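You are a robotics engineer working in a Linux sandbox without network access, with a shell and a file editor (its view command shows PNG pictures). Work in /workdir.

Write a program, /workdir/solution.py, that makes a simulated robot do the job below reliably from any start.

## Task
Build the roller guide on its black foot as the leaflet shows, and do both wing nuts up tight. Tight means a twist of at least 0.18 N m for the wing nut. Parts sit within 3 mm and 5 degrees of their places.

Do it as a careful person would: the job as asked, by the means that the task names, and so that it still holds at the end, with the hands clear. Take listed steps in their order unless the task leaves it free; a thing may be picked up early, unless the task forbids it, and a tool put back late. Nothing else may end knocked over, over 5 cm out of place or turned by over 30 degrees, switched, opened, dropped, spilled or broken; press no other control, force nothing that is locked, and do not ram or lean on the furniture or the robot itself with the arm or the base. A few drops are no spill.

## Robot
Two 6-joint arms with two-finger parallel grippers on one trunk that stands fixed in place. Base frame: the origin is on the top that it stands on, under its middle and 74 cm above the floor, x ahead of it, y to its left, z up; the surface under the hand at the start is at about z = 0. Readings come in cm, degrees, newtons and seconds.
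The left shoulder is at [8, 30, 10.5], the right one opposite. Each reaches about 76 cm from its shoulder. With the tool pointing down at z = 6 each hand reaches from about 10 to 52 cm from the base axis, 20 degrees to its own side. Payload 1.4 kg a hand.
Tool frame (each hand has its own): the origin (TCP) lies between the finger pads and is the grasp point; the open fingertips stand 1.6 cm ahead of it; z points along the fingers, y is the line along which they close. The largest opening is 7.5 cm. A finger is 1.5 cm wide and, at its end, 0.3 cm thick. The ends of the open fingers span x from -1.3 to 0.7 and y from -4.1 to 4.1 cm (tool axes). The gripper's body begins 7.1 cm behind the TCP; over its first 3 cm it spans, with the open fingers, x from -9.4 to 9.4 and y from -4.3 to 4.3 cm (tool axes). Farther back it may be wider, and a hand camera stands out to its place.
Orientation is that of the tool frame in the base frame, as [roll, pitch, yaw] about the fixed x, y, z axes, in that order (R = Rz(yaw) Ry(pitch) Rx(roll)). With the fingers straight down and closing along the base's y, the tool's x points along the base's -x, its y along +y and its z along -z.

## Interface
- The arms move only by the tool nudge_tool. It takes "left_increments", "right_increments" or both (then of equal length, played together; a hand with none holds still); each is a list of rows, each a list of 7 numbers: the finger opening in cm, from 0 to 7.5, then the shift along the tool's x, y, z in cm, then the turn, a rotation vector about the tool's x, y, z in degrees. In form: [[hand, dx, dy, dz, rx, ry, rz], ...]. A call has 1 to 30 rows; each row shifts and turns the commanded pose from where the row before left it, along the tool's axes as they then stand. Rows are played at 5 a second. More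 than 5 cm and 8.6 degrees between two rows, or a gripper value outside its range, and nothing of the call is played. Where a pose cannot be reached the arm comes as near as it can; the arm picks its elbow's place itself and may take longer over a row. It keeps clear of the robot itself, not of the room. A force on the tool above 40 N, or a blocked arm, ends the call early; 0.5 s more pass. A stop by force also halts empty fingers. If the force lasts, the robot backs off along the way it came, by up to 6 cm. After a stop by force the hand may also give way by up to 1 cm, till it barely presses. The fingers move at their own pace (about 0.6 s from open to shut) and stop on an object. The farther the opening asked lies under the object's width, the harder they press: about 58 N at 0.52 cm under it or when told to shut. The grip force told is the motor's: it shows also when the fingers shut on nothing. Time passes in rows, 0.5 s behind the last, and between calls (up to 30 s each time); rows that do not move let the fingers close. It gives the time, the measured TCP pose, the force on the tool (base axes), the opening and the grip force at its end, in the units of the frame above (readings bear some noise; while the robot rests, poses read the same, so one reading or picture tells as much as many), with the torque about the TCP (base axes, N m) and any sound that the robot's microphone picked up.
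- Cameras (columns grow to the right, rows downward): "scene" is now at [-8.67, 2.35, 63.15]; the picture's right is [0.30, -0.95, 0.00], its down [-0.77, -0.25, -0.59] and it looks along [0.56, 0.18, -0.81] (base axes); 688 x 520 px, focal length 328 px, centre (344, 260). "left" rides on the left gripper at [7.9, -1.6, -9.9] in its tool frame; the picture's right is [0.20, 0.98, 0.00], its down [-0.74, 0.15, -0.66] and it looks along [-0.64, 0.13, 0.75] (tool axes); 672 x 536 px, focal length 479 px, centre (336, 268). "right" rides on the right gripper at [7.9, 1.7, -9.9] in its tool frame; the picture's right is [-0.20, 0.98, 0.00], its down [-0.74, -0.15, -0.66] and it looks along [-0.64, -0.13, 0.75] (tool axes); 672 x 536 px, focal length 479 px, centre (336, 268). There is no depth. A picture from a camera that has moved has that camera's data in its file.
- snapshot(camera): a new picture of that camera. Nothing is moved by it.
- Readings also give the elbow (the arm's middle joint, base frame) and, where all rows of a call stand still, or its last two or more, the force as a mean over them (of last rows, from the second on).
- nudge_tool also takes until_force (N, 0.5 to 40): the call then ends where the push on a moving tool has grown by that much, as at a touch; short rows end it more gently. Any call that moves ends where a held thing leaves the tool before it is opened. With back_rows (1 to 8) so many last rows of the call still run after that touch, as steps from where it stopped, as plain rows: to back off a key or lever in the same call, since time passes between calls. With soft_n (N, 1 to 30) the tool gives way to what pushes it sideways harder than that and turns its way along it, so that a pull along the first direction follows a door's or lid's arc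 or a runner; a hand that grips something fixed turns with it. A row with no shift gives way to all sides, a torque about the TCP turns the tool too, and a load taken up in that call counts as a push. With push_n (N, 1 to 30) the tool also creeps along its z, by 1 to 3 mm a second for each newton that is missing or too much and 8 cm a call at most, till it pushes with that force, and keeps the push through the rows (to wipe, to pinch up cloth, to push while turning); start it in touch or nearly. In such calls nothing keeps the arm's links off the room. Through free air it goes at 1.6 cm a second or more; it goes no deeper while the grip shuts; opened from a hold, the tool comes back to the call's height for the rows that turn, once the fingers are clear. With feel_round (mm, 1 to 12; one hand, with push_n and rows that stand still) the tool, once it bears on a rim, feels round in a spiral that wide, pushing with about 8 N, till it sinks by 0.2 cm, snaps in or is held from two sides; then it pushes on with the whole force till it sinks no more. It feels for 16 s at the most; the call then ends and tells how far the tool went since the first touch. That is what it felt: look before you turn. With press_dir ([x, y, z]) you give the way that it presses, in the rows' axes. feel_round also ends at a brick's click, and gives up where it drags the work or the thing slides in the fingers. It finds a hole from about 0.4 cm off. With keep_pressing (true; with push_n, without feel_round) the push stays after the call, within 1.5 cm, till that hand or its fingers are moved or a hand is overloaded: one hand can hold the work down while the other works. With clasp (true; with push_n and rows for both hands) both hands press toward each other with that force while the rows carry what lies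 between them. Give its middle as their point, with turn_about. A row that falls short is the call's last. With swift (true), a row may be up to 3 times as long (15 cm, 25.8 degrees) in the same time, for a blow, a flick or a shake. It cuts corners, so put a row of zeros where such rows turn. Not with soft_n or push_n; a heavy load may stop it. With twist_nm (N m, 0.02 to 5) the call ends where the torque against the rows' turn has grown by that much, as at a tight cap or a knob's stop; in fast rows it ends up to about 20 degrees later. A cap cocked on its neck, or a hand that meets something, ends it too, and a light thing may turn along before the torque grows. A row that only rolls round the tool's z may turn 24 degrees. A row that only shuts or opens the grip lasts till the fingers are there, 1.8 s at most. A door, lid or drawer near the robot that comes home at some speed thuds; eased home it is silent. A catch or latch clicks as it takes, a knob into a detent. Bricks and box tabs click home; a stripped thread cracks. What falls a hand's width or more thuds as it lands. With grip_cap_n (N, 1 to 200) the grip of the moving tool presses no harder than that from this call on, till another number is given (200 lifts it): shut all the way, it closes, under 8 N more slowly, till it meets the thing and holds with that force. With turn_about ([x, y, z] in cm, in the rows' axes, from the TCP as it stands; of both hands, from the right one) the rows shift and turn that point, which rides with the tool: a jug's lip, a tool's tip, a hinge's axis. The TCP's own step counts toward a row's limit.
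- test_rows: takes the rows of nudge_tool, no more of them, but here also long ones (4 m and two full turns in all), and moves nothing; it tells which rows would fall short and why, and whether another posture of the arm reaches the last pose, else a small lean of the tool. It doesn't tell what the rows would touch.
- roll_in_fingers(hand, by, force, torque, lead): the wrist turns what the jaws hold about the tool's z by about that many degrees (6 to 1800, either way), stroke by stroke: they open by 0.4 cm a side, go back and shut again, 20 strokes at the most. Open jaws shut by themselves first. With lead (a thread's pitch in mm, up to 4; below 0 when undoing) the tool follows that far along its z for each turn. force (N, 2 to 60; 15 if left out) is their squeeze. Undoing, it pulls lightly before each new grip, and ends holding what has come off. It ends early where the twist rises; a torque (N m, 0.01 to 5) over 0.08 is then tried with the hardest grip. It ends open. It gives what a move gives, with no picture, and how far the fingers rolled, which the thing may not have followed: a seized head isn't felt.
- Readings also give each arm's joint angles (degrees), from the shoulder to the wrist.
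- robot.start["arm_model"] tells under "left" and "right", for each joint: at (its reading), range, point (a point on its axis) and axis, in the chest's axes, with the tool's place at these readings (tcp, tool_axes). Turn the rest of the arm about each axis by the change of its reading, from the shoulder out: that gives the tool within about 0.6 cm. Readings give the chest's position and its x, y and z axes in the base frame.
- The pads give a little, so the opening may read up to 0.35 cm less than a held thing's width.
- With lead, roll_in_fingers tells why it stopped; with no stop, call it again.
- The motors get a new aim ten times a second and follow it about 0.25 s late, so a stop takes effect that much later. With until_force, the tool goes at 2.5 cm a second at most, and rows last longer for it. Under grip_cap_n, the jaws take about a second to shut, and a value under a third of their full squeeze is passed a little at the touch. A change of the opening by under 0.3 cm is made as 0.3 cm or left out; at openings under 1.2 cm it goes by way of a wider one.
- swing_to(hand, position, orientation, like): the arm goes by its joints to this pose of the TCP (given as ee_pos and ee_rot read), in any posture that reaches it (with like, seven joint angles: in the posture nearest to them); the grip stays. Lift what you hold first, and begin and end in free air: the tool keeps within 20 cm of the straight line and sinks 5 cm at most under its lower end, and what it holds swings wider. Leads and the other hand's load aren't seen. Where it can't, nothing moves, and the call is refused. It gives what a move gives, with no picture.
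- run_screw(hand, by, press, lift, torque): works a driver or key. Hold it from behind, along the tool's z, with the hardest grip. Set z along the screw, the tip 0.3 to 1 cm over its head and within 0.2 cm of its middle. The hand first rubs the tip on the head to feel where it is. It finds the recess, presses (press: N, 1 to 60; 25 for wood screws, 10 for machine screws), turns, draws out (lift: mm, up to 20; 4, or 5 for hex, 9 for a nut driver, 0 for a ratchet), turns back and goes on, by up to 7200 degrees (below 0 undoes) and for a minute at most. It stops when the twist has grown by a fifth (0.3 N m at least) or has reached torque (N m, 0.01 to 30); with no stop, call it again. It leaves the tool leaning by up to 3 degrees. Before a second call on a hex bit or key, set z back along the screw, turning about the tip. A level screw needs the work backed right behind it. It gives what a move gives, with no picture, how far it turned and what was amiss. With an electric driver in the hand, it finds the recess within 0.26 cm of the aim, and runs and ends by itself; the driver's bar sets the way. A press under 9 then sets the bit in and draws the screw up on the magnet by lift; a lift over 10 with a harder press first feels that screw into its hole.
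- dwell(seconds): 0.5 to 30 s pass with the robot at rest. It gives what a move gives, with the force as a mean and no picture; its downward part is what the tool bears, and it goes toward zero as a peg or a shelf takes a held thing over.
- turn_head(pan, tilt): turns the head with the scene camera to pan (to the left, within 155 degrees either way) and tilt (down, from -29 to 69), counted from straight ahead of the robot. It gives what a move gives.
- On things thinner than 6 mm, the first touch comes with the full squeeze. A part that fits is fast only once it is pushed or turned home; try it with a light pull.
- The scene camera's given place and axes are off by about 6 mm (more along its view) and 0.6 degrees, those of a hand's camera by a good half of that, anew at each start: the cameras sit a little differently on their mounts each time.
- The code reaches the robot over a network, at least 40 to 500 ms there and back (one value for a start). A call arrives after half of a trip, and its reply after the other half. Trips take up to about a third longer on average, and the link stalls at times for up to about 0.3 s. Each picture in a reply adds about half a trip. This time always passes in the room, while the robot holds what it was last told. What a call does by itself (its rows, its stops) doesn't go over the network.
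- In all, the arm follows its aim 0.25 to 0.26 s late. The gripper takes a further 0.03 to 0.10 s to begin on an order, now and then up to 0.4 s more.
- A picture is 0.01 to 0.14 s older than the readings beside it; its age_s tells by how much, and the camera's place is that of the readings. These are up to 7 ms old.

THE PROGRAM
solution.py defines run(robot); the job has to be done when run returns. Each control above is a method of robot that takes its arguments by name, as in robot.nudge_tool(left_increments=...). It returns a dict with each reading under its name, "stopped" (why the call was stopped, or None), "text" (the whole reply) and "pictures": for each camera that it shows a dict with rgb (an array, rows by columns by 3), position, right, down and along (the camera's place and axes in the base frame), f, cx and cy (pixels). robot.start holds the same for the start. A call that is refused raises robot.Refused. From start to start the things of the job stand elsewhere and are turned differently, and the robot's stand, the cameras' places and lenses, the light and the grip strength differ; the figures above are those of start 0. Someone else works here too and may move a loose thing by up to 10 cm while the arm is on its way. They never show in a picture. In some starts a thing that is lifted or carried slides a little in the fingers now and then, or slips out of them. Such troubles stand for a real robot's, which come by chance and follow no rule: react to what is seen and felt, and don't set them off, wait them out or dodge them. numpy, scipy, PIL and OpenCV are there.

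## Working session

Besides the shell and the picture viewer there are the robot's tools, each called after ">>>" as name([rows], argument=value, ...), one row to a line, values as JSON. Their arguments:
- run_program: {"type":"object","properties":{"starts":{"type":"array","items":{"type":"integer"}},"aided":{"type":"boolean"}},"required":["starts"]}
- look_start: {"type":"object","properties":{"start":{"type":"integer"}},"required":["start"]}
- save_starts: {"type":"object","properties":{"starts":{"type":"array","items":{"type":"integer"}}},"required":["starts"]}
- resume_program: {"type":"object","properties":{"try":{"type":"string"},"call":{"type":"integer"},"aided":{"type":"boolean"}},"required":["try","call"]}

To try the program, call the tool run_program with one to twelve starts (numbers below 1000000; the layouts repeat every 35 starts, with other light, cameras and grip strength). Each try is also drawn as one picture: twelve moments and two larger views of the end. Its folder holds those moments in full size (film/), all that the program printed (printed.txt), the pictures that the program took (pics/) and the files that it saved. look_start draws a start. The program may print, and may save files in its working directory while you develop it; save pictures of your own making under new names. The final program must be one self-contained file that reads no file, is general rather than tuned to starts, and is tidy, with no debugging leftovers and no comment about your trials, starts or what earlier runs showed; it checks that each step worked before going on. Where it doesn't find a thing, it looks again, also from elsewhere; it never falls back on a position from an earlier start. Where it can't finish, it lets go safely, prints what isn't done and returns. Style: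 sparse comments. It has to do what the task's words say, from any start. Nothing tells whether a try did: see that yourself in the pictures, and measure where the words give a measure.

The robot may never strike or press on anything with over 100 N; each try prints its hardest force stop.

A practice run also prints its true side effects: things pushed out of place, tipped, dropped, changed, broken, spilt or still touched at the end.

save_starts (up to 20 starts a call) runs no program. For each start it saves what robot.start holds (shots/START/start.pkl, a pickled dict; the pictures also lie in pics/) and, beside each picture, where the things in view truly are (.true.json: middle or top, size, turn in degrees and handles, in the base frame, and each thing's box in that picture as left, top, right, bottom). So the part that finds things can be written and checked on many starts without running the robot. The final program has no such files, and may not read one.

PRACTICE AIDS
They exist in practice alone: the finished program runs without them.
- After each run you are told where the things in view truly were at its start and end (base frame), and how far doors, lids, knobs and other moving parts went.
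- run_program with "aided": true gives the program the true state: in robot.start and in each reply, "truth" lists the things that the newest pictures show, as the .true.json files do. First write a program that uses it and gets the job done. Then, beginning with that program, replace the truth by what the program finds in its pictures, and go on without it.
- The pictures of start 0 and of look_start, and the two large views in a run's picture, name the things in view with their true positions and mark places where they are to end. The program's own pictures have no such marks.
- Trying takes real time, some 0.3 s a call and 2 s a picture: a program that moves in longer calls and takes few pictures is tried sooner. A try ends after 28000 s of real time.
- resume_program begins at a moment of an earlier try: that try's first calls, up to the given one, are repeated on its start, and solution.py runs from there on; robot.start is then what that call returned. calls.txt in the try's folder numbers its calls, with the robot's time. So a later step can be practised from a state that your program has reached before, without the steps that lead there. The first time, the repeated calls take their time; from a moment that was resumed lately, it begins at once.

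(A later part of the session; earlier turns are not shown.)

```bash
cd /workdir; cat dev/src/d_arm.py dev/src/e_motion.py
```

```text
# ---------------------------------------------------------------- arms

JOINT_AXES = (2, 1, 1, 1, 0, 2)
FRICTION_LAG = np.array([0.3, 0.62, 0.65, 0.62, 0.58, 0.42]) * DEG
BACKLASH = np.array([0.07, 0.04, 0.04, 0.06, 0.06, 0.08]) * DEG
STIFFNESS = np.array([8000, 8000, 8000, 1000, 1000, 1000])  # N cm for each radian
HIGH = np.array([0, -32, 78, 99, 0, 0]) * DEG
PARKED = np.array([115, 10, 60, 90, 0, 0]) * DEG
MOUNT_ERROR = np.array([0.25, 0.25, 0.4, 0.35 * DEG, 0.35 * DEG, 0.35 * DEG])


def link_errors():
    sigmas = np.tile([0.03, 0.03, 0.03, 0.1 * DEG, 0.1 * DEG, 0.1 * DEG], (6, 1))
    sigmas[0] = 1.0, 1.0, 0.7, 0.4 * DEG, 0.4 * DEG, 0
    sigmas[range(6), np.add(JOINT_AXES, 3)] = np.array([1.0, 1.0, 1.5, 3.0, 1.5, 4.0]) * DEG
    return sigmas.ravel()


class Kinematics:
    """One arm, its joints counted from the upright stretched posture, and its estimated errors."""

    def __init__(self, start, name, belief):
        self.name, self.belief, self.shyness = name, belief, 0.5
        model = start["arm_model"][name]
        used = [i for i, axis in enumerate(model["axis"]) if any(axis)]
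        chest = np.array(start["chest position"])
        points, axes = np.array(model["point"])[used] + chest, np.array(model["axis"])[used]
        tool = frame(model["tcp"] + chest, turn(turn_vector(np.array(model["tool_axes"]).T)))
        points[4] = points[5] = points[4] + axes[4] * ((points[5] - points[4]) @ axes[4])
        self.base = points[0]
        shoulder = points[1] - points[0]
        lengths = norm(np.diff(points, axis=0))[1:]
        self.links = np.array([self.base, (norm(shoulder[:2]), 0, shoulder[2]), *np.outer(lengths, Z),
                               -apply(inverse(tool), points[4:5])[0]])
        now = self.joints(tool)
        signs = np.sign([T[:3, k] @ axis for T, k, axis in zip(self.chain(now), JOINT_AXES, axes)])
        ends = (np.array(model["range"])[used].T - np.array(model["at"])[used]) * DEG * signs + now
        self.low, self.high = ends.min(0), ends.max(0)
        self.low[4], self.high[4] = -78 * DEG, 78 * DEG
        self.errors = belief.add(link_errors())
        self.sag = belief.add(np.array([0.3, 0.4, 0.3, 0.3]) * DEG)
        self.lash = belief.add(BACKLASH)
        self.mount = belief.add(MOUNT_ERROR)
        self.nominal_mount = inverse(self.read_pose(start)) @ Picture(start["pictures"][name]).pose

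    def read_pose(self, reply):
        turned = Rotation.from_euler("xyz", reply[self.name + "_ee_rot"], degrees=True)
        return frame(reply[self.name + "_ee_pos"], turned.as_matrix())

    def chain(self, q, errors=None):
        """Poses of the six joints and of the tool."""
        poses, T = [], np.eye(4)
        for i, axis in enumerate(JOINT_AXES):
            T = T @ frame(self.links[i])
            if errors is not None:
                T = T @ errors[..., i, :, :]
            T = T @ hinge(axis, q[..., i])
            poses.append(T)
        return poses + [T @ frame(self.links[6])]

    def nominal(self, q):
        return self.chain(q)[-1]

    def true(self, q, state=None):
        state = self.belief.mean if state is None else state
        upper, fore, wrist = np.moveaxis(np.cumsum(q[..., 1:4], -1), -1, 0)
        loads = np.stack([np.sin(upper) + np.sin(fore), np.sin(fore) + 0.3 * np.sin(wrist),
                          np.sin(wrist) * np.cos(q[..., 4]), np.cos(wrist) * np.sin(q[..., 4])], -1)
        bent = np.pad(state[..., self.sag] * loads, [(0, 0)] * (max(q.ndim, state.ndim) - 1) + [(1, 1)])
        errors = small(state[..., self.errors].reshape(state.shape[:-1] + (6, 6)))
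        return self.chain(q + bent + state[..., self.lash], errors)[-1]

    def camera_mount(self, state=None):
        state = self.belief.mean if state is None else state
        return self.nominal_mount @ small(state[..., self.mount])

    def joints(self, T):
        """Joint angles for a nominal tool pose; the elbow is straight where it is out of reach."""
        R = T[..., :3, :3]
        wrist = T[..., :3, 3] - R @ self.links[6] - self.base
        azimuth = np.arctan2(wrist[..., 1], wrist[..., 0])
        M = hinge(2, -azimuth)[..., :3, :3] @ R
        slope = np.arctan2(M[..., 0, 2], M[..., 2, 2]) % (2 * np.pi)
        a, b, c = self.links[2:5, 2]
        out = norm(wrist[..., :2]) - self.links[1, 0] - c * np.sin(slope)
        up = wrist[..., 2] - self.links[1, 2] - c * np.cos(slope)
        elbow = np.arccos(np.clip((out ** 2 + up ** 2 - a * a - b * b) / (2 * a * b), -1, 1))
        shoulder = np.arctan2(out, up) - np.arctan2(b * np.sin(elbow), a + b * np.cos(elbow))
        return np.stack([azimuth, shoulder, elbow, slope - shoulder - elbow,
                         np.arcsin(np.clip(-M[..., 1, 2], -1, 1)),
                         np.arctan2(M[..., 1, 0], M[..., 1, 1])], -1)

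    def reach(self, T, rounds=3):
        """Joint readings at which the tool truly has this pose."""
        q = self.joints(T)
        for _ in range(rounds):
            q = self.joints(T @ inverse(self.true(q)) @ self.nominal(q))
        return q

    def room(self, q):
        """Angle left to the nearest end of a joint's range, a stretched elbow counting as one."""
        low = np.maximum(self.low, np.where(np.arange(6) == 2, 10 * DEG, -np.inf))
        return np.minimum(q - low, self.high - q).min(-1)

    def rates(self, q, points):
        """Where points of the tool are, and how they move with each joint."""
        places = apply(self.true(q + np.vstack([np.zeros(6), 1e-4 * np.eye(6)])), points)
        return places[0], np.moveaxis(places[1:] - places[0], 0, -1) / 1e-4

    def lowered(self, q, points, height):
        """The posture in which the shoulder alone has brought points of the tool to a height."""
        q = q.copy()
        for _ in range(2):
            places, rates = self.rates(q, points)
            q[1] += (height - places[:, 2].mean()) / rates[:, 2, 1].mean()
        return q


class Arm(Kinematics):
    """Moves one arm, keeping track of its measured joints (q) and its commanded ones (aim)."""

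    def __init__(self, robot, name, belief):
        super().__init__(robot.start, name, belief)
        self.robot, self.grip = robot, OPEN
        self.load = self.aim = self.commanded = None
        self.q = self.joints(self.read_pose(robot.start))
        self.note(robot.start)

    def note(self, reply):
        before, self.q = self.q, self.joints(self.read_pose(reply))
        self.belief.fade(self.lash, np.exp(-np.abs(self.q - before) / (3 * DEG)), BACKLASH)
        self.opening = reply[self.name + "_width"]
        self.force = np.array(reply.get(self.name + "_mean force", reply[self.name + "_contact_force"]))
        self.torque = np.array(reply[self.name + "_wrist_torque"])
        self.angles = reply[self.name + "_joint angles"]
        short = next((key for key in reply if "out of reach" in key), None)
        self.stopped = reply["stopped"] or short
        self.shyness = min(self.shyness + 0.3 * bool(short), 1.4)

    def pose(self, state=None):
        return self.true(self.q, state)

    def regain(self):
        """Command the present pose by name, as a stop leaves the command unknown. False if that is refused."""
        self.aim, self.commanded = self.q, self.nominal(self.q)
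        turned = Rotation.from_matrix(self.commanded[:3, :3]).as_euler("xyz", degrees=True)
        try:
            self.note(self.robot.swing_to(hand=self.name, position=self.commanded[:3, 3].tolist(),
                                          orientation=turned.tolist(), like=list(self.angles)))
        except self.robot.Refused:
            return False
        return not self.stopped

    def relax(self):
        """Command the present posture, so that the arm pushes on nothing."""
        self.play([self.q])

    def rows(self, aims, commanded):
        """The rows that lead from a commanded pose through some postures, and the pose that they end at."""
        rows, units = [], np.repeat([1, DEG], 3)
        for pose in self.nominal(np.array(aims)):
            # The robot takes two decimals; what is rounded off goes into the next row.
            rows.append(np.r_[self.grip, gap(pose, commanded) / units].round(2))
            commanded = commanded @ small(rows[-1][1:] * units)
        return np.array(rows), commanded

    def play(self, aims, grip=None):
        """Play a row for each aim, and more where a step is too long. False if it was stopped."""
        known = self.aim is not None or self.regain()
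        self.grip = self.grip if grip is None else grip
        steps = [self.aim]
        for aim in aims:
            step = gap(self.nominal(aim), self.nominal(steps[-1]))
            count = int(max(norm(step[:3]) / 4.6, norm(step[3:]) / (8.2 * DEG))) + 1
            steps += list(np.linspace(steps[-1], aim, count + 1)[1:])
        rows, self.commanded = self.rows(steps[1:], self.commanded)
        self.aim = None
        for chunk in np.array_split(rows, (len(rows) + 29) // 30):
            self.note(self.robot.nudge_tool(**{self.name + "_increments": chunk.tolist()}))
            if self.stopped:
                return False
        self.aim = steps[-1] if known else None
        return True

    def parked(self):
        return abs(self.q[0]) > PARKED[0] - 5 * DEG

    def permits(self, start, end):
        """Whether the robot would let the arm go between two postures. A parked arm cannot tell and says yes."""
        if self.parked() or self.aim is None:
            return True
        ends = [np.r_[q[0], HIGH[1:]] for q in (self.q, start)]
        path = np.vstack([(self.q + ends[0]) / 2, np.linspace(*ends, 4), (ends[1] + start) / 2,
                          np.linspace(start, end, 7) + FRICTION_LAG * np.tanh((end - start) / DEG)])
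        reply = self.robot.test_rows(**{self.name + "_increments": self.rows(path, self.commanded)[0].tolist()})
        say('   ask', reply["text"][:60])
        return "fall short" not in reply["text"]

    def set_grip(self, grip):
        return self.play([self.q if self.aim is None else self.aim], grip)

    def lead(self, path):
        """The aims that make the joints run along a path in spite of their friction."""
        earlier = np.vstack([self.q] * 3 + [path])[:len(path)]
        return path + FRICTION_LAG * np.tanh((path - earlier) / (0.2 * DEG))

    def paced(self, path, pace):
        """A path cut into rows of at most so many cm, easing in and out."""
        path = np.vstack([self.q, path])
        steps = gap(self.nominal(path[1:]), self.nominal(path[:-1]))
        rows = np.max([norm(steps[:, :3]) / pace, norm(steps[:, 3:]) / (7 * DEG),
                       np.abs(np.diff(path[:, 1:3], axis=0)).max(1) / (5 * DEG)], 0)
        times = np.r_[0, np.cumsum(rows + 1e-9)]
        speeds = np.ones(int(times[-1]) + 3)
        speeds[[0, -2, -1]] = 0.5, 0.6, 0.25
        marks = np.cumsum(speeds) / speeds.sum() * times[-1]
        return np.stack([np.interp(marks, times, joint) for joint in path.T], 1)

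    def follow(self, path, pace, grip=None):
        """Go along a path and come to rest."""
        aims = self.lead(self.paced(path, pace))
        return self.play([*aims, aims[-1], aims[-1]], grip)

    def line(self, *poses):
        """The joint path that takes the tool straight from pose to pose."""
        points = []
        for a, b in zip((self.pose(), *poses), poses):
            points.append(a @ small(np.outer(np.linspace(0, 1, 9)[1:], gap(b, a))))
        return self.reach(np.concatenate(points))

    def edge_to(self, q, ways=np.array([1, 1, 1, -1, 1, 1])):
        """Bring joints to their places with a run-up, each its own way, so that their lag is known."""
        run_up, lead = ways * DEG, ways * FRICTION_LAG
        return self.play([q - run_up - lead] * 2 + [q - share * run_up + lead for share in (0.6, 0.3, 0.1, 0, 0)])

    def aim_at(self, points, goals, tolerance):
        """Work the wrist till the shoulder alone would bring points of the tool down on their goals."""
        used = slice(3, 5 if len(points) == 1 else 6)
        for attempt in range(8):
            places, rates = self.rates(self.lowered(self.q, points, goals[0, 2]), points)
            both = np.concatenate([rates, (goals - places)[..., None]], -1)
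            both = (both - both[:, :, 1:2] * both[:, 2:] / both[:, 2:, 1:2])[:, :2]
            rates, miss = both[..., :6], both[..., 6]
            say('   aim', miss.ravel() * 10)
            if norm(miss).max() < tolerance * (1 + attempt / 8):
                break
            step = np.zeros(6)
            step[used] = np.linalg.lstsq(np.vstack(rates)[:, used], miss.ravel(), rcond=None)[0]
            step[np.abs(step) * np.linalg.norm(rates, axis=1).max(0) < 0.6 * tolerance] = 0
            self.edge_to(self.q + step.clip(-4 * DEG, 4 * DEG), np.sign(step))

    def pushing(self, path, point, force):
        """How far the aims must lie beyond a path for a point of the tool to press down with a force."""
        heights = apply(self.true(path[:, None] + np.vstack([np.zeros(6), 1e-4 * np.eye(6)])), point[None])[..., 0, 2]
        return -force * (heights[:, 1:] - heights[:, :1]) / 1e-4 / STIFFNESS
```

```bash
cd /workdir; cat dev/src/e_motion.py | head -5; cat dev/src/f_view.py dev/src/g_space.py dev/src/h_spot.py
```

```text
class Arm(Kinematics):
    """Moves one arm, keeping track of its measured joints (q) and its commanded ones (aim)."""

    def __init__(self, robot, name, belief):
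        super().__init__(robot.start, name, belief)
# ---------------------------------------------------------------- seeing

TINTS = {"foot": "black", "axle": "grey", "washer": "gold", "bush": "orange", "roller": "orange",
         "spacer": "grey", "rail": "grey", "nut": "grey", "stand": "blue", "board": "blue", "tray": "blue",
         "jaws": "black", "leaflet": "grey"}
GUESSED, SURE = 0.01, 3.0
PLATE = box((-9.6, 1.0), (-6.8, 6.8), (-9.3, -6.6))


class View(Picture):
    """A hand camera's picture, with the arm's posture."""

    def __init__(self, reply, arm):
        super().__init__(reply["pictures"][arm.name])
        self.arm, self.q, self.opening = arm, arm.q, arm.opening

    def camera(self, state=None):
        return self.arm.true(self.q, state) @ self.arm.camera_mount(state)

    def relative(self, body):
        """The body's pose in the camera's frame, as a function of the state."""
        if body.holder is self.arm:
            return lambda state: inverse(self.arm.camera_mount(state)) @ body.local(state)
        return lambda state: inverse(self.camera(state)) @ body.pose(state)

    def jaw(self, side, state=None):
        return inverse(self.arm.camera_mount(state)) @ frame(side * self.opening / 2 * Y)

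    def gripper(self):
        """The gripper's solids, each with the camera's pose in its frame."""
        return [(PLATE, self.arm.camera_mount())] + [(solid, inverse(self.jaw(side)))
                                                     for side in FINGERS for solid in FINGERS[side]]

    def screens(self, body, bodies):
        """The solids that may hide a body."""
        if body.kind == "jaws":
            return []
        screens, state = self.gripper(), self.arm.belief.mean
        middle = apply(self.relative(body)(state), body.shape.middle[None])[0]
        to_camera = inverse(self.camera())
        for other in bodies:
            if other is not body and other.trust > GUESSED:
                pose = self.relative(other)(state) if other.holder is self.arm else to_camera @ other.pose()
                centre = apply(pose, other.shape.middle[None])[0]
                nearest = middle * np.clip(centre @ middle / (middle @ middle), 0, 1)
                if norm(centre - nearest) < body.shape.radius + other.shape.radius:
                    screens += [(solid, inverse(pose)) for solid in other.shape.solids]
        return screens

    def measure(self, body, bodies, drift=np.zeros(6)):
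        """The best fit of a body around its expected pose, from which it may have drifted."""
        expected, cov = body.belief.spread(self.relative(body))
        cov = cov + body.noise(drift)
        screens = self.screens(body, bodies)
        outline = Outline(self, body.shape, expected, [])
        guesses = [expected]
        if outline.length > 30:
            J = outline.offsets(expected @ small(1e-4 * np.eye(6))).T / 1e-4
            if np.average(((J @ cov) * J).sum(1), weights=outline.weights) > 2.0 ** 2:
                guesses += self.candidates(body, expected, cov)
        fits = [Fit(self, body.shape, expected, cov, screens, guess, self.tint(TINTS[body.kind])) for guess in guesses]
        return max(fits, key=lambda fit: fit.score * min(1, fit.length / 150) - 0.004 * fit.surprise ** 2)

    def candidates(self, body, expected, cov):
        rng, tint = np.random.default_rng(0), self.tint(TINTS[body.kind])
        yaws, count = [0.0], 4000
        if cov[5, 5] > (25 * DEG) ** 2:
            yaws, count = np.arange(-90, 90, 15) * DEG, 1500
            narrow = np.diag([1, 1, 1, 1, 1, 6 * DEG / np.sqrt(cov[5, 5])])
            cov = narrow @ cov @ narrow
        found = []
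        for yaw in yaws:
            back = np.kron(np.eye(2), turn(-yaw * Z))
            found += search(self, body.shape, expected @ hinge(2, yaw), back @ cov @ back.T, tint, rng, count)
        return [pose for _, pose in sorted(found, key=lambda entry: -entry[0])[:4]]


# ---------------------------------------------------------------- room to move

HAND = [box((-10.0, 1.2), (-5.2, 5.2), (-12.5, -6.7)), rod(3.6, -20, -9, -4.45, sides=12)]
CAMERA = Solid(list(itertools.product((-1.9, 1.9), (-1.9, 1.9), (-3.0, 0.4))))
STALK = box((0, 7.9), (-2.8, 2.8), (-13.5, -10.0))
ARM_BASE = [box((-3.8, 3.8), (-10, 10), (0, 0.5)), rod(4, 0, 10.5, sides=12)]
POLE = [rod(5.5, 0, 0.8, sides=12), Solid(circle(3.3, 0, sides=12), circle(3.3, 50, -16, sides=12))]
TRUNK = POLE[0].skin(1.5)
COLUMN = np.vstack([solid.skin(1.5) for solid in ARM_BASE + [rod(4.5, 10, 40, sides=12)]])
BACKDROP = np.vstack([Solid(leaflet(0), [(18, y, 0) for y in (-21.4, 21.4)]).skin(1.2),
                      np.mgrid[17:18, -80:81:3, 0:52:3].reshape(3, -1).T])
PAD = np.array([0.05, 0, 1.2])
SNUG = 0.8
# The robot keeps balls on the hand (x, y, z, radius) off capsules on itself (two ends, radius).
GUARD_BALLS = np.array([(x, side * y, z, radius) for side in (-1, 1) for x, y, z, radius in (
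    (-0.1, 3.8, 0.5, 1.8), (0.2, 5.6, -5.1, 1.8), (-3.6, 2.3, -4.8, 4.9), (-8.2, 5.3, -6.2, 2.3))]
    + [(-2.6, 0, -10, 5.3), (-4.6, 0, -8.4, 6.2), (-4.4, 0, -18.4, 4.8)])
GUARD_POLE = [((3, 0, 2.8), (-12.7, 0, 39.3), 1.3), ((-0.6, 0, 0), (-0.6, 0, -1), 5.5)]
GUARD_BASE = [((-0.2, 0, -6.4), (-0.2, 0, 4.3), 4.9), ((0.4, -7.6, -3.4), (0.4, 7.6, -3.4), 3.2)]
GUARD_UPPER_ARM = [((-0.7, 0, -1.4), (-0.1, 0, 1.5), 3.6), ((-0.1, 0, 1.5), (-4.2, 0, 25.7), 3.7)]


def finger_corners(opening):
    return np.vstack([solid.corners + side * opening / 2 * Y for side in FINGERS for solid in FINGERS[side]]
                     + [(0, side * opening / 2, 1.6) for side in FINGERS])


def hand_corners(arm, opening):
    return np.vstack([finger_corners(opening), apply(arm.nominal_mount, CAMERA.corners)]
                     + [solid.corners for solid in HAND])


def limbs(arm, q):
    """Middles of balls, 5 cm in radius, that cover the upper arm and then the forearm and wrist."""
    chain = arm.chain(q)
    shoulder, elbow, wrist, knuckle = (T[..., None, :3, 3] for T in chain[1:5])
    shares = np.linspace(0, 1, 7)[:, None]
    return np.concatenate([shoulder + shares * (elbow - shoulder), elbow + shares * (wrist - elbow), knuckle,
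                           apply(chain[4], -6 * X[None])], -2)


def arm_clouds(arm, q, opening):
    """Clouds of points whose hulls cover an arm from its base plate to its finger tips."""
    tool, balls = arm.true(q), limbs(arm, q)
    ball = 5 * unit(np.array(list(itertools.product((-1, 0, 1), repeat=3))))
    hand = [solid.corners + side * opening / 2 * Y for side in FINGERS for solid in FINGERS[side]]
    hand += [solid.corners for solid in HAND + [STALK]] + [apply(arm.nominal_mount, CAMERA.corners)]
    return ([solid.corners + arm.base * (1, 1, 0) for solid in ARM_BASE] + [apply(tool, points) for points in hand]
            + [np.vstack([a + ball, b + ball]) for a, b in zip(balls, balls[1:])])


def self_gap(arm, q):
    """For each posture, how far the arm is from where the robot would stop it as too near to itself."""
    def nearest(points, radii, capsules):
        gaps = []
        for a, b, radius in capsules:
            span, off = np.subtract(b, a), points - a
            gaps.append(norm(off - np.clip(off @ span / (span @ span), 0, 1)[..., None] * span) - radius - radii)
        return np.min(gaps, (0, -1))

    chain, camera = arm.chain(q), arm.nominal_mount[:3, 3] * (1.1, 1.2, 1.08)
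    balls = np.concatenate([apply(chain[6], np.vstack([GUARD_BALLS[:, :3], camera])),
                            apply(chain[4], np.array([(-7.7, 0, 1.9)]))], -2)
    radii = np.r_[GUARD_BALLS[:, 3], 2.2, 3.3]
    return np.min([nearest(balls, radii, GUARD_POLE), nearest(limbs(arm, q)[..., 7:14, :], 4.5, GUARD_POLE),
                   nearest(balls - arm.base, radii, GUARD_BASE), nearest(balls - arm.base * (1, -1, 1), radii, GUARD_BASE),
                   nearest(apply(inverse(chain[1]), balls), radii, GUARD_UPPER_ARM)], 0) - arm.shyness


def hand_distance(arm, points, opening):
    """Distance from the hand to points in the tool's frame; the fingers may come nearer than the rest."""
    mirrored = points.copy()
    mirrored[..., 1] = np.abs(points[..., 1]) - opening / 2
    return np.min([solid.distance(mirrored) + 0.65 for solid in FINGERS[1]]
                  + [solid.distance(points) for solid in HAND + [STALK]]
                  + [CAMERA.distance(apply(inverse(arm.nominal_mount), points))], 0)


def clearance(arm, q, opening, obstacles):
    """For each posture, the least gap between the arm and the table, itself or the obstacles' points."""
    tools, balls, corners = arm.true(q), limbs(arm, q)[:, 4:], hand_corners(arm, opening)
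    gaps = np.min([apply(tools, corners[corners[:, 2] < -4])[..., 2].min(1), balls[..., 2].min(1) - 6,
                   self_gap(arm, q)], 0)
    tall = KDTree(obstacles[obstacles[:, 2] > 4])
    for k, tool in enumerate(tools):
        points = apply(inverse(tool), obstacles)
        points = points[norm(points - (-2, 0, -9)) < 17]
        gaps[k] = hand_distance(arm, points, opening).min(initial=gaps[k])
        gaps[k] = min(gaps[k], tall.query(balls[k])[0].min() - 5)
    return gaps


def route(arm, start, goal, opening, obstacles, height=8.0):
    """A joint path to a posture that rises over all that stands on the table."""
    t = np.linspace(0, 1, 41)[1:, None]
    across = np.clip((t - 0.15) / 0.7, 0, 1)
    bump = np.sin(np.pi / 2 * np.clip(np.minimum(t, 1 - t) / 0.25, 0, 1))
    straight = start + (goal - start) * across ** 2 * (3 - 2 * across)
    corners = hand_corners(arm, opening)
    if arm.load:
        corners = np.vstack([corners, apply(arm.load.local(), arm.load.shape.corners)])
    ends = np.array([start, goal])
    places, room = arm.true(ends)[:, :2, 3], clearance(arm, ends, opening, obstacles)
    best, best_margin = straight, -np.inf
    detours = itertools.product((0, 4, 8, 13, 20, 30, 45), (0, 20, 45))
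    for lift, fold in sorted(detours, key=lambda detour: detour[0] + 1.2 * detour[1]):
        path = straight + bump * DEG * np.array([0, -lift - 0.8 * fold, fold, -0.5 * fold, 0, 0])
        path = path.clip(np.minimum(arm.low + DEG, ends.min(0)), np.maximum(arm.high - DEG, ends.max(0)))
        tools = arm.true(path)
        away = norm(tools[:, None, :2, 3] - places)
        wrists = apply(inverse(arm.chain(path)[0]) @ arm.chain(path)[4], np.zeros((1, 3)))[..., 0]
        margin = (apply(tools, corners)[..., 2].min(1) - np.minimum(height, 2.5 * away.min(1))).min()
        margin -= 99 * (wrists.min() < 5)
        if margin > best_margin:
            wanted = np.minimum(1.5, (room - 0.3 + 0.2 * away).min(1))
            margin = min(margin, (clearance(arm, path[::2], opening, obstacles) - wanted[::2]).min())
        if margin > best_margin:
            best, best_margin = path, margin
        if margin >= 0:
            break
    return best, best_margin


# ---------------------------------------------------------------- finding things

HOLDERS = ("stand", "board", "tray")
ROUND = ("axle", "washer", "bush", "roller", "spacer")
NESTS = {"stand": ("axle", [(x, 0, 0.4) for x in STAND_HOLES]),
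         "board": ("washer", [(x, -3, 1.7) for x in BOARD_PEGS]),
         "tray": ("spacer", [(x, 0, 0.8) for x in TRAY_PEGS])}
DECKS = {"foot": FOOT_TOP, "stand": 2.2, "board": 0.8, "tray": 0.8}
Sighting = namedtuple("Sighting", "merit kind pose")


def postures(kind):
    """The ways a thing can rest, each as (pose, the yaws worth trying)."""
    radius, _, length = SHAPES[kind].corners.max(0)
    lying = frame((-length / 2, 0, radius)) @ hinge(1, np.pi / 2)
    half = np.arange(0, 180, 12) * DEG
    if kind == "nut":
        return [(np.eye(4), half), (frame((0, 0.85, 0.68)) @ hinge(0, 100 * DEG), np.r_[half, half + np.pi])]
    if kind == "axle":
        return [(lying, half)]
    if kind in ROUND:
        return [(np.eye(4), np.zeros(1))] + [(lying, half)] * (kind != "washer")
    return [(np.eye(4), np.arange(0, 180, 6) * DEG)]


def clouds(kind, pose):
    return [apply(pose, solid.corners) for solid in SHAPES[kind].solids]


def over(thing, pose, point):
    """Whether a point lies above the foot or a holder."""
    return np.all(np.abs(apply(inverse(pose), point[None])[0, :2]) < SHAPES[thing].corners.max(0)[:2])


def find_leaflet(picture):
    """The likeliest pose of the leaflet in a scene picture, and its merit."""
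    red, blue, light = np.moveaxis(picture.colour - picture.wood, -1, 0)
    woody = ((np.abs(red) < 0.06) & (np.abs(blue) < 0.06) & (light > -0.5)).astype(np.float32)
    edges = (np.hypot(*(norm(slope) for slope in picture.slopes)) > 5 * picture.faint).astype(np.float32)
    printed = np.minimum(cv2.GaussianBlur(edges, (0, 0), 2.5) / 0.4, 1) * (1 - woody)

    def on_sheet(across, heights):
        return np.array([(0.58 * z, y, z) for y in across for z in heights])

    across, heights = np.linspace(-19, 19, 9), np.linspace(2, 24.5, 7)
    cues = ((on_sheet(across, heights), printed, 2), (on_sheet((-24.5, 24.5), heights), printed, -1),
            (on_sheet(across, [0.9]), woody, -1), (on_sheet(across, [0]) - 1.5 * X, woody, 1))
    tries = np.mgrid[20:90:2.5, -60:61:3, -70:71:7].reshape(3, -1).T
    for step in (1, 0.3, 0):
        poses = inverse(picture.pose) @ frame(tries * (1, 1, 0)) @ hinge(2, tries[:, 2] * DEG)
        merits = sum(weight * sample(image, picture.project(apply(poses, points))).mean(1)
                     for points, image, weight in cues)
        best = tries[merits.argmax()]
        tries = best + step * np.mgrid[-3:3:9j, -3:3:9j, -7:7:9j].reshape(3, -1).T
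    return merits.max(), standing(*best[:2], 0, best[2] * DEG)


def locate_leaflet(pictures):
    """The leaflet's pose from the picture that shows it best, drawn to its edges."""
    (_, pose), picture = max(((find_leaflet(picture), picture) for picture in pictures), key=lambda entry: entry[0][0])
    shape, cov = SHAPES["leaflet"], np.diag(slack(2.5, 0.3, 1.0, 4) ** 2)
    expected = inverse(picture.pose) @ pose
    guesses = search(picture, shape, expected, cov, np.ones(picture.size[::-1], np.float32), np.random.default_rng(0))
    fit = max((Fit(picture, shape, expected, cov, [], guess) for _, guess in guesses + [(0, expected)]),
              key=lambda fit: fit.score)
    pose = picture.pose @ fit.pose if fit.score > 0.5 else pose
    return standing(*pose[:2, 3], 0, heading(pose))


def swollen(mask, cells):
    disc = cv2.getStructuringElement(cv2.MORPH_ELLIPSE, (2 * cells + 1,) * 2)
    return cv2.dilate(mask.astype(np.uint8), disc) > 0


class TopView:
    """A picture laid onto the table's plane, in which things are spotted by their silhouettes."""

    CELL = 0.15

    def __init__(self, picture, camera, low, high, screens=()):
        self.eye, self.low = camera[:3, 3], np.asarray(low, float)
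        cells = np.dstack(np.meshgrid(*(np.arange(a, b, self.CELL) for a, b in zip(low, high)), [0.0]))
        seen = apply(inverse(camera), cells)
        pixels = picture.project(seen)
        self.shown = picture.inside(pixels, 0) & (seen[..., 2] > 2)
        for solid, to_solid in screens:
            self.shown[self.shown] = ~solid.hides(apply(to_solid, seen[self.shown]), to_solid[:3, 3], 0.25)
        colour = sample(picture.colour - picture.wood.astype(np.float32), pixels)
        change = colour
        for scale in ((0.08, 0.08, 0.5), (0.05, 0.06, 0.2)):
            woody = (norm(change / scale) < 1) & self.shown
            weight = woody[..., None].astype(np.float32)
            sums = cv2.blur(np.dstack([colour * weight, weight]), (45, 45))
            change = colour - sums[..., :3] / (sums[..., 3:] + 0.02)
        red, blue, light = np.moveaxis(change, -1, 0)
        self.odd = (norm(change / (0.06, 0.07, 0.22)) > 1) | ~self.shown
        self.blue = blue - red > 0.48
        self.orange = (red > 0.15) & (red > -0.55 * blue)
        self.gold = (blue < -0.14) & ~self.orange
        self.black = (light < -0.55) & (blue > 0.05) & ~swollen(self.blue, 2)
        self.grey = self.odd & ~swollen(self.blue | self.orange | self.gold, 2)
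        self.white = self.odd & (light > -0.05) & ~self.gold
        self.ground, self.dim = ~self.odd | self.blue, light < -0.8

    def cells(self, points):
        reach = self.eye[2] / np.maximum(self.eye[2] - points[..., 2:], 3)
        return ((self.eye + (points - self.eye) * reach)[..., :2] - self.low) / self.CELL

    def paint(self, canvas, clouds, corner=0, grow=0):
        """Draw the silhouettes of clouds of points."""
        for points in clouds:
            hull = cv2.convexHull((16 * (self.cells(points) - corner)).astype(np.int32))
            cv2.fillConvexPoly(canvas, hull, 1, shift=4)
            if grow:
                cv2.polylines(canvas, [hull], True, 1, int(2 * grow / self.CELL), shift=4)
        return canvas

    def silhouette(self, clouds, grow=0):
        return self.paint(np.zeros(self.shown.shape, np.uint8), clouds, grow=grow) > 0

    def hide(self, clouds, grow):
        self.shown &= ~self.silhouette(clouds, grow)

    def place(self, cell, height):
        """The point at a height that is seen in front of a cell."""
        return self.eye + (np.r_[self.low + self.CELL * cell, 0] - self.eye) * (1 - height / self.eye[2])

    def matches(self, kind, mask, cell, scope, decks):
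        """For each way a thing may rest near a cell, how much of a mask it explains, and the sighting."""
        shape = SHAPES[kind]
        rim = int(max(0.6, 0.25 * shape.radius) / self.CELL)
        for rest, yaws in postures(kind):
            middle = apply(rest, shape.middle[None])[0, 2]
            deck = max([DECKS[thing] for thing, pose in decks
                        if over(thing, pose, self.place(cell, DECKS[thing] + middle))], default=0)
            spot = frame(self.place(cell, deck + middle) - middle * Z)
            half = int(norm(self.cells(apply(spot @ rest, shape.corners)) - cell).max() * 1.15) + rim
            size = (2 * (half + scope) + 1,) * 2
            shown, filled = (cv2.getRectSubPix(np.pad(image, 1).view(np.uint8), size, (cell + 1).tolist(), None, cv2.CV_32F)
                             for image in (self.shown, mask & self.shown))
            for yaw in yaws:
                pose = spot @ hinge(2, yaw) @ rest
                stamp = self.paint(np.zeros((2 * half + 1,) * 2, np.float32), clouds(kind, pose), cell - half)
                hits, area, near = (cv2.matchTemplate(image, pattern, cv2.TM_CCORR) for image, pattern in
                                    ((filled, stamp), (shown, stamp), (filled, np.float32(swollen(stamp, rim)))))
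                merits = hits / (np.maximum(area, 0.5 * area + 0.4 * stamp.sum()) + near - hits)
                _, merit, _, best = cv2.minMaxLoc(merits)
                shift = self.place(cell + best - scope, deck + middle) - self.place(cell, deck + middle)
                merit -= 0.07 * (lean(rest) > 1)
                yield merit ** 2 * hits[best[::-1]], Sighting(merit, kind, frame(shift) @ pose)

    def spot(self, kinds, seeds, mask, areas, least, decks=()):
        """Things that fill the mask around those blobs of seeds whose area lies in a range."""
        _, labels, stats, _ = cv2.connectedComponentsWithStats((seeds & self.shown).view(np.uint8))
        sizes = stats[:, 4] * self.CELL ** 2
        found = []
        for label in np.flatnonzero((sizes > areas[0]) & (sizes < areas[1])):
            blob = (labels == label) & seeds
            around = swollen(blob, 11) & ~swollen(blob, 5)
            if self.ground[around].mean() < 0.55 or blob[[0, -1]].any() or blob[:, [0, -1]].any():
                continue
            while (blob & self.shown).sum() * self.CELL ** 2 > areas[0]:
                cells = np.argwhere(blob & self.shown)[:, ::-1]
                cell, scope = cells.mean(0).round(), int(0.3 * np.ptp(cells, axis=0).max()) + 8
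                matches = [match for kind in kinds for match in self.matches(kind, mask, cell, scope, decks)]
                _, best = max(matches, key=lambda match: match[0])
                covered = self.silhouette(clouds(best.kind, best.pose), 0.45)
                if best.merit < least or not (covered & blob & self.shown).any():
                    break
                found.append(best)
                blob &= ~covered
                if best.kind not in DECKS:
                    self.shown &= ~covered
        return found

    def big_things(self):
        """The foot and the holders."""
        laden = swollen(self.blue | self.gold | self.orange, 2)
        found = self.spot(["foot"], self.black, self.odd & ~self.blue, (30, 400), 0.6)
        found += self.spot(HOLDERS, self.blue, laden, (20, 500), 0.5)
        for k, (merit, kind, pose) in enumerate(found):
            if kind == "board":
                pose = max(pose, pose @ hinge(2, np.pi), key=lambda T: self.gold[self.silhouette(
                    [apply(T @ frame(nest), SHAPES["washer"].corners) for nest in NESTS[kind][1]])].sum())
                found[k] = Sighting(merit, kind, pose)
        return found

    def parts(self, decks, close=False):
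        """The parts on the table and on the decks, each given as (kind, pose). Steel on a deck shows only from close."""
        found = []
        for thing, pose in decks:
            if thing == "foot" and close:
                cells = self.silhouette(clouds(thing, pose), 0.3)
                self.ground |= cells
                self.grey &= ~(cells & swollen(self.dim, 1))
                self.hide(clouds(thing, pose)[1:] + [apply(pose, circle(0.75, FOOT_TOP, x)) for x in SOCKETS], 0.15)
            kind, nests = NESTS.get(thing, (None, ()))
            for nest in nests:
                cloud = clouds(kind, pose @ frame(nest))
                cells = self.silhouette(cloud) & self.shown
                filling = self.gold if kind == "washer" else self.odd & ~self.blue
                merit = filling[cells].sum() / (cells.sum() + 20)
                if merit > (0.3 if thing == "tray" else 0.15):
                    found.append(Sighting(merit, kind, pose @ frame(nest)))
                    self.hide(cloud, 0.45)
        turned = ~swollen(~swollen(self.orange | self.white, 4), 3)
        found += self.spot(["roller", "bush"], self.orange, turned, (0.8, 40), 0.4, decks)
        found += self.spot(["washer"], self.gold, self.gold, (2, 20), 0.45, decks)
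        for thing, pose in decks if not close else ():
            self.hide(clouds(thing, pose), 0.75)
        found += self.spot(["rail"], self.grey, self.grey, (20, 150), 0.55)
        return found + self.spot(["spacer", "nut", "axle"], self.grey, self.grey, (1.1, 25), 0.45, decks)
```

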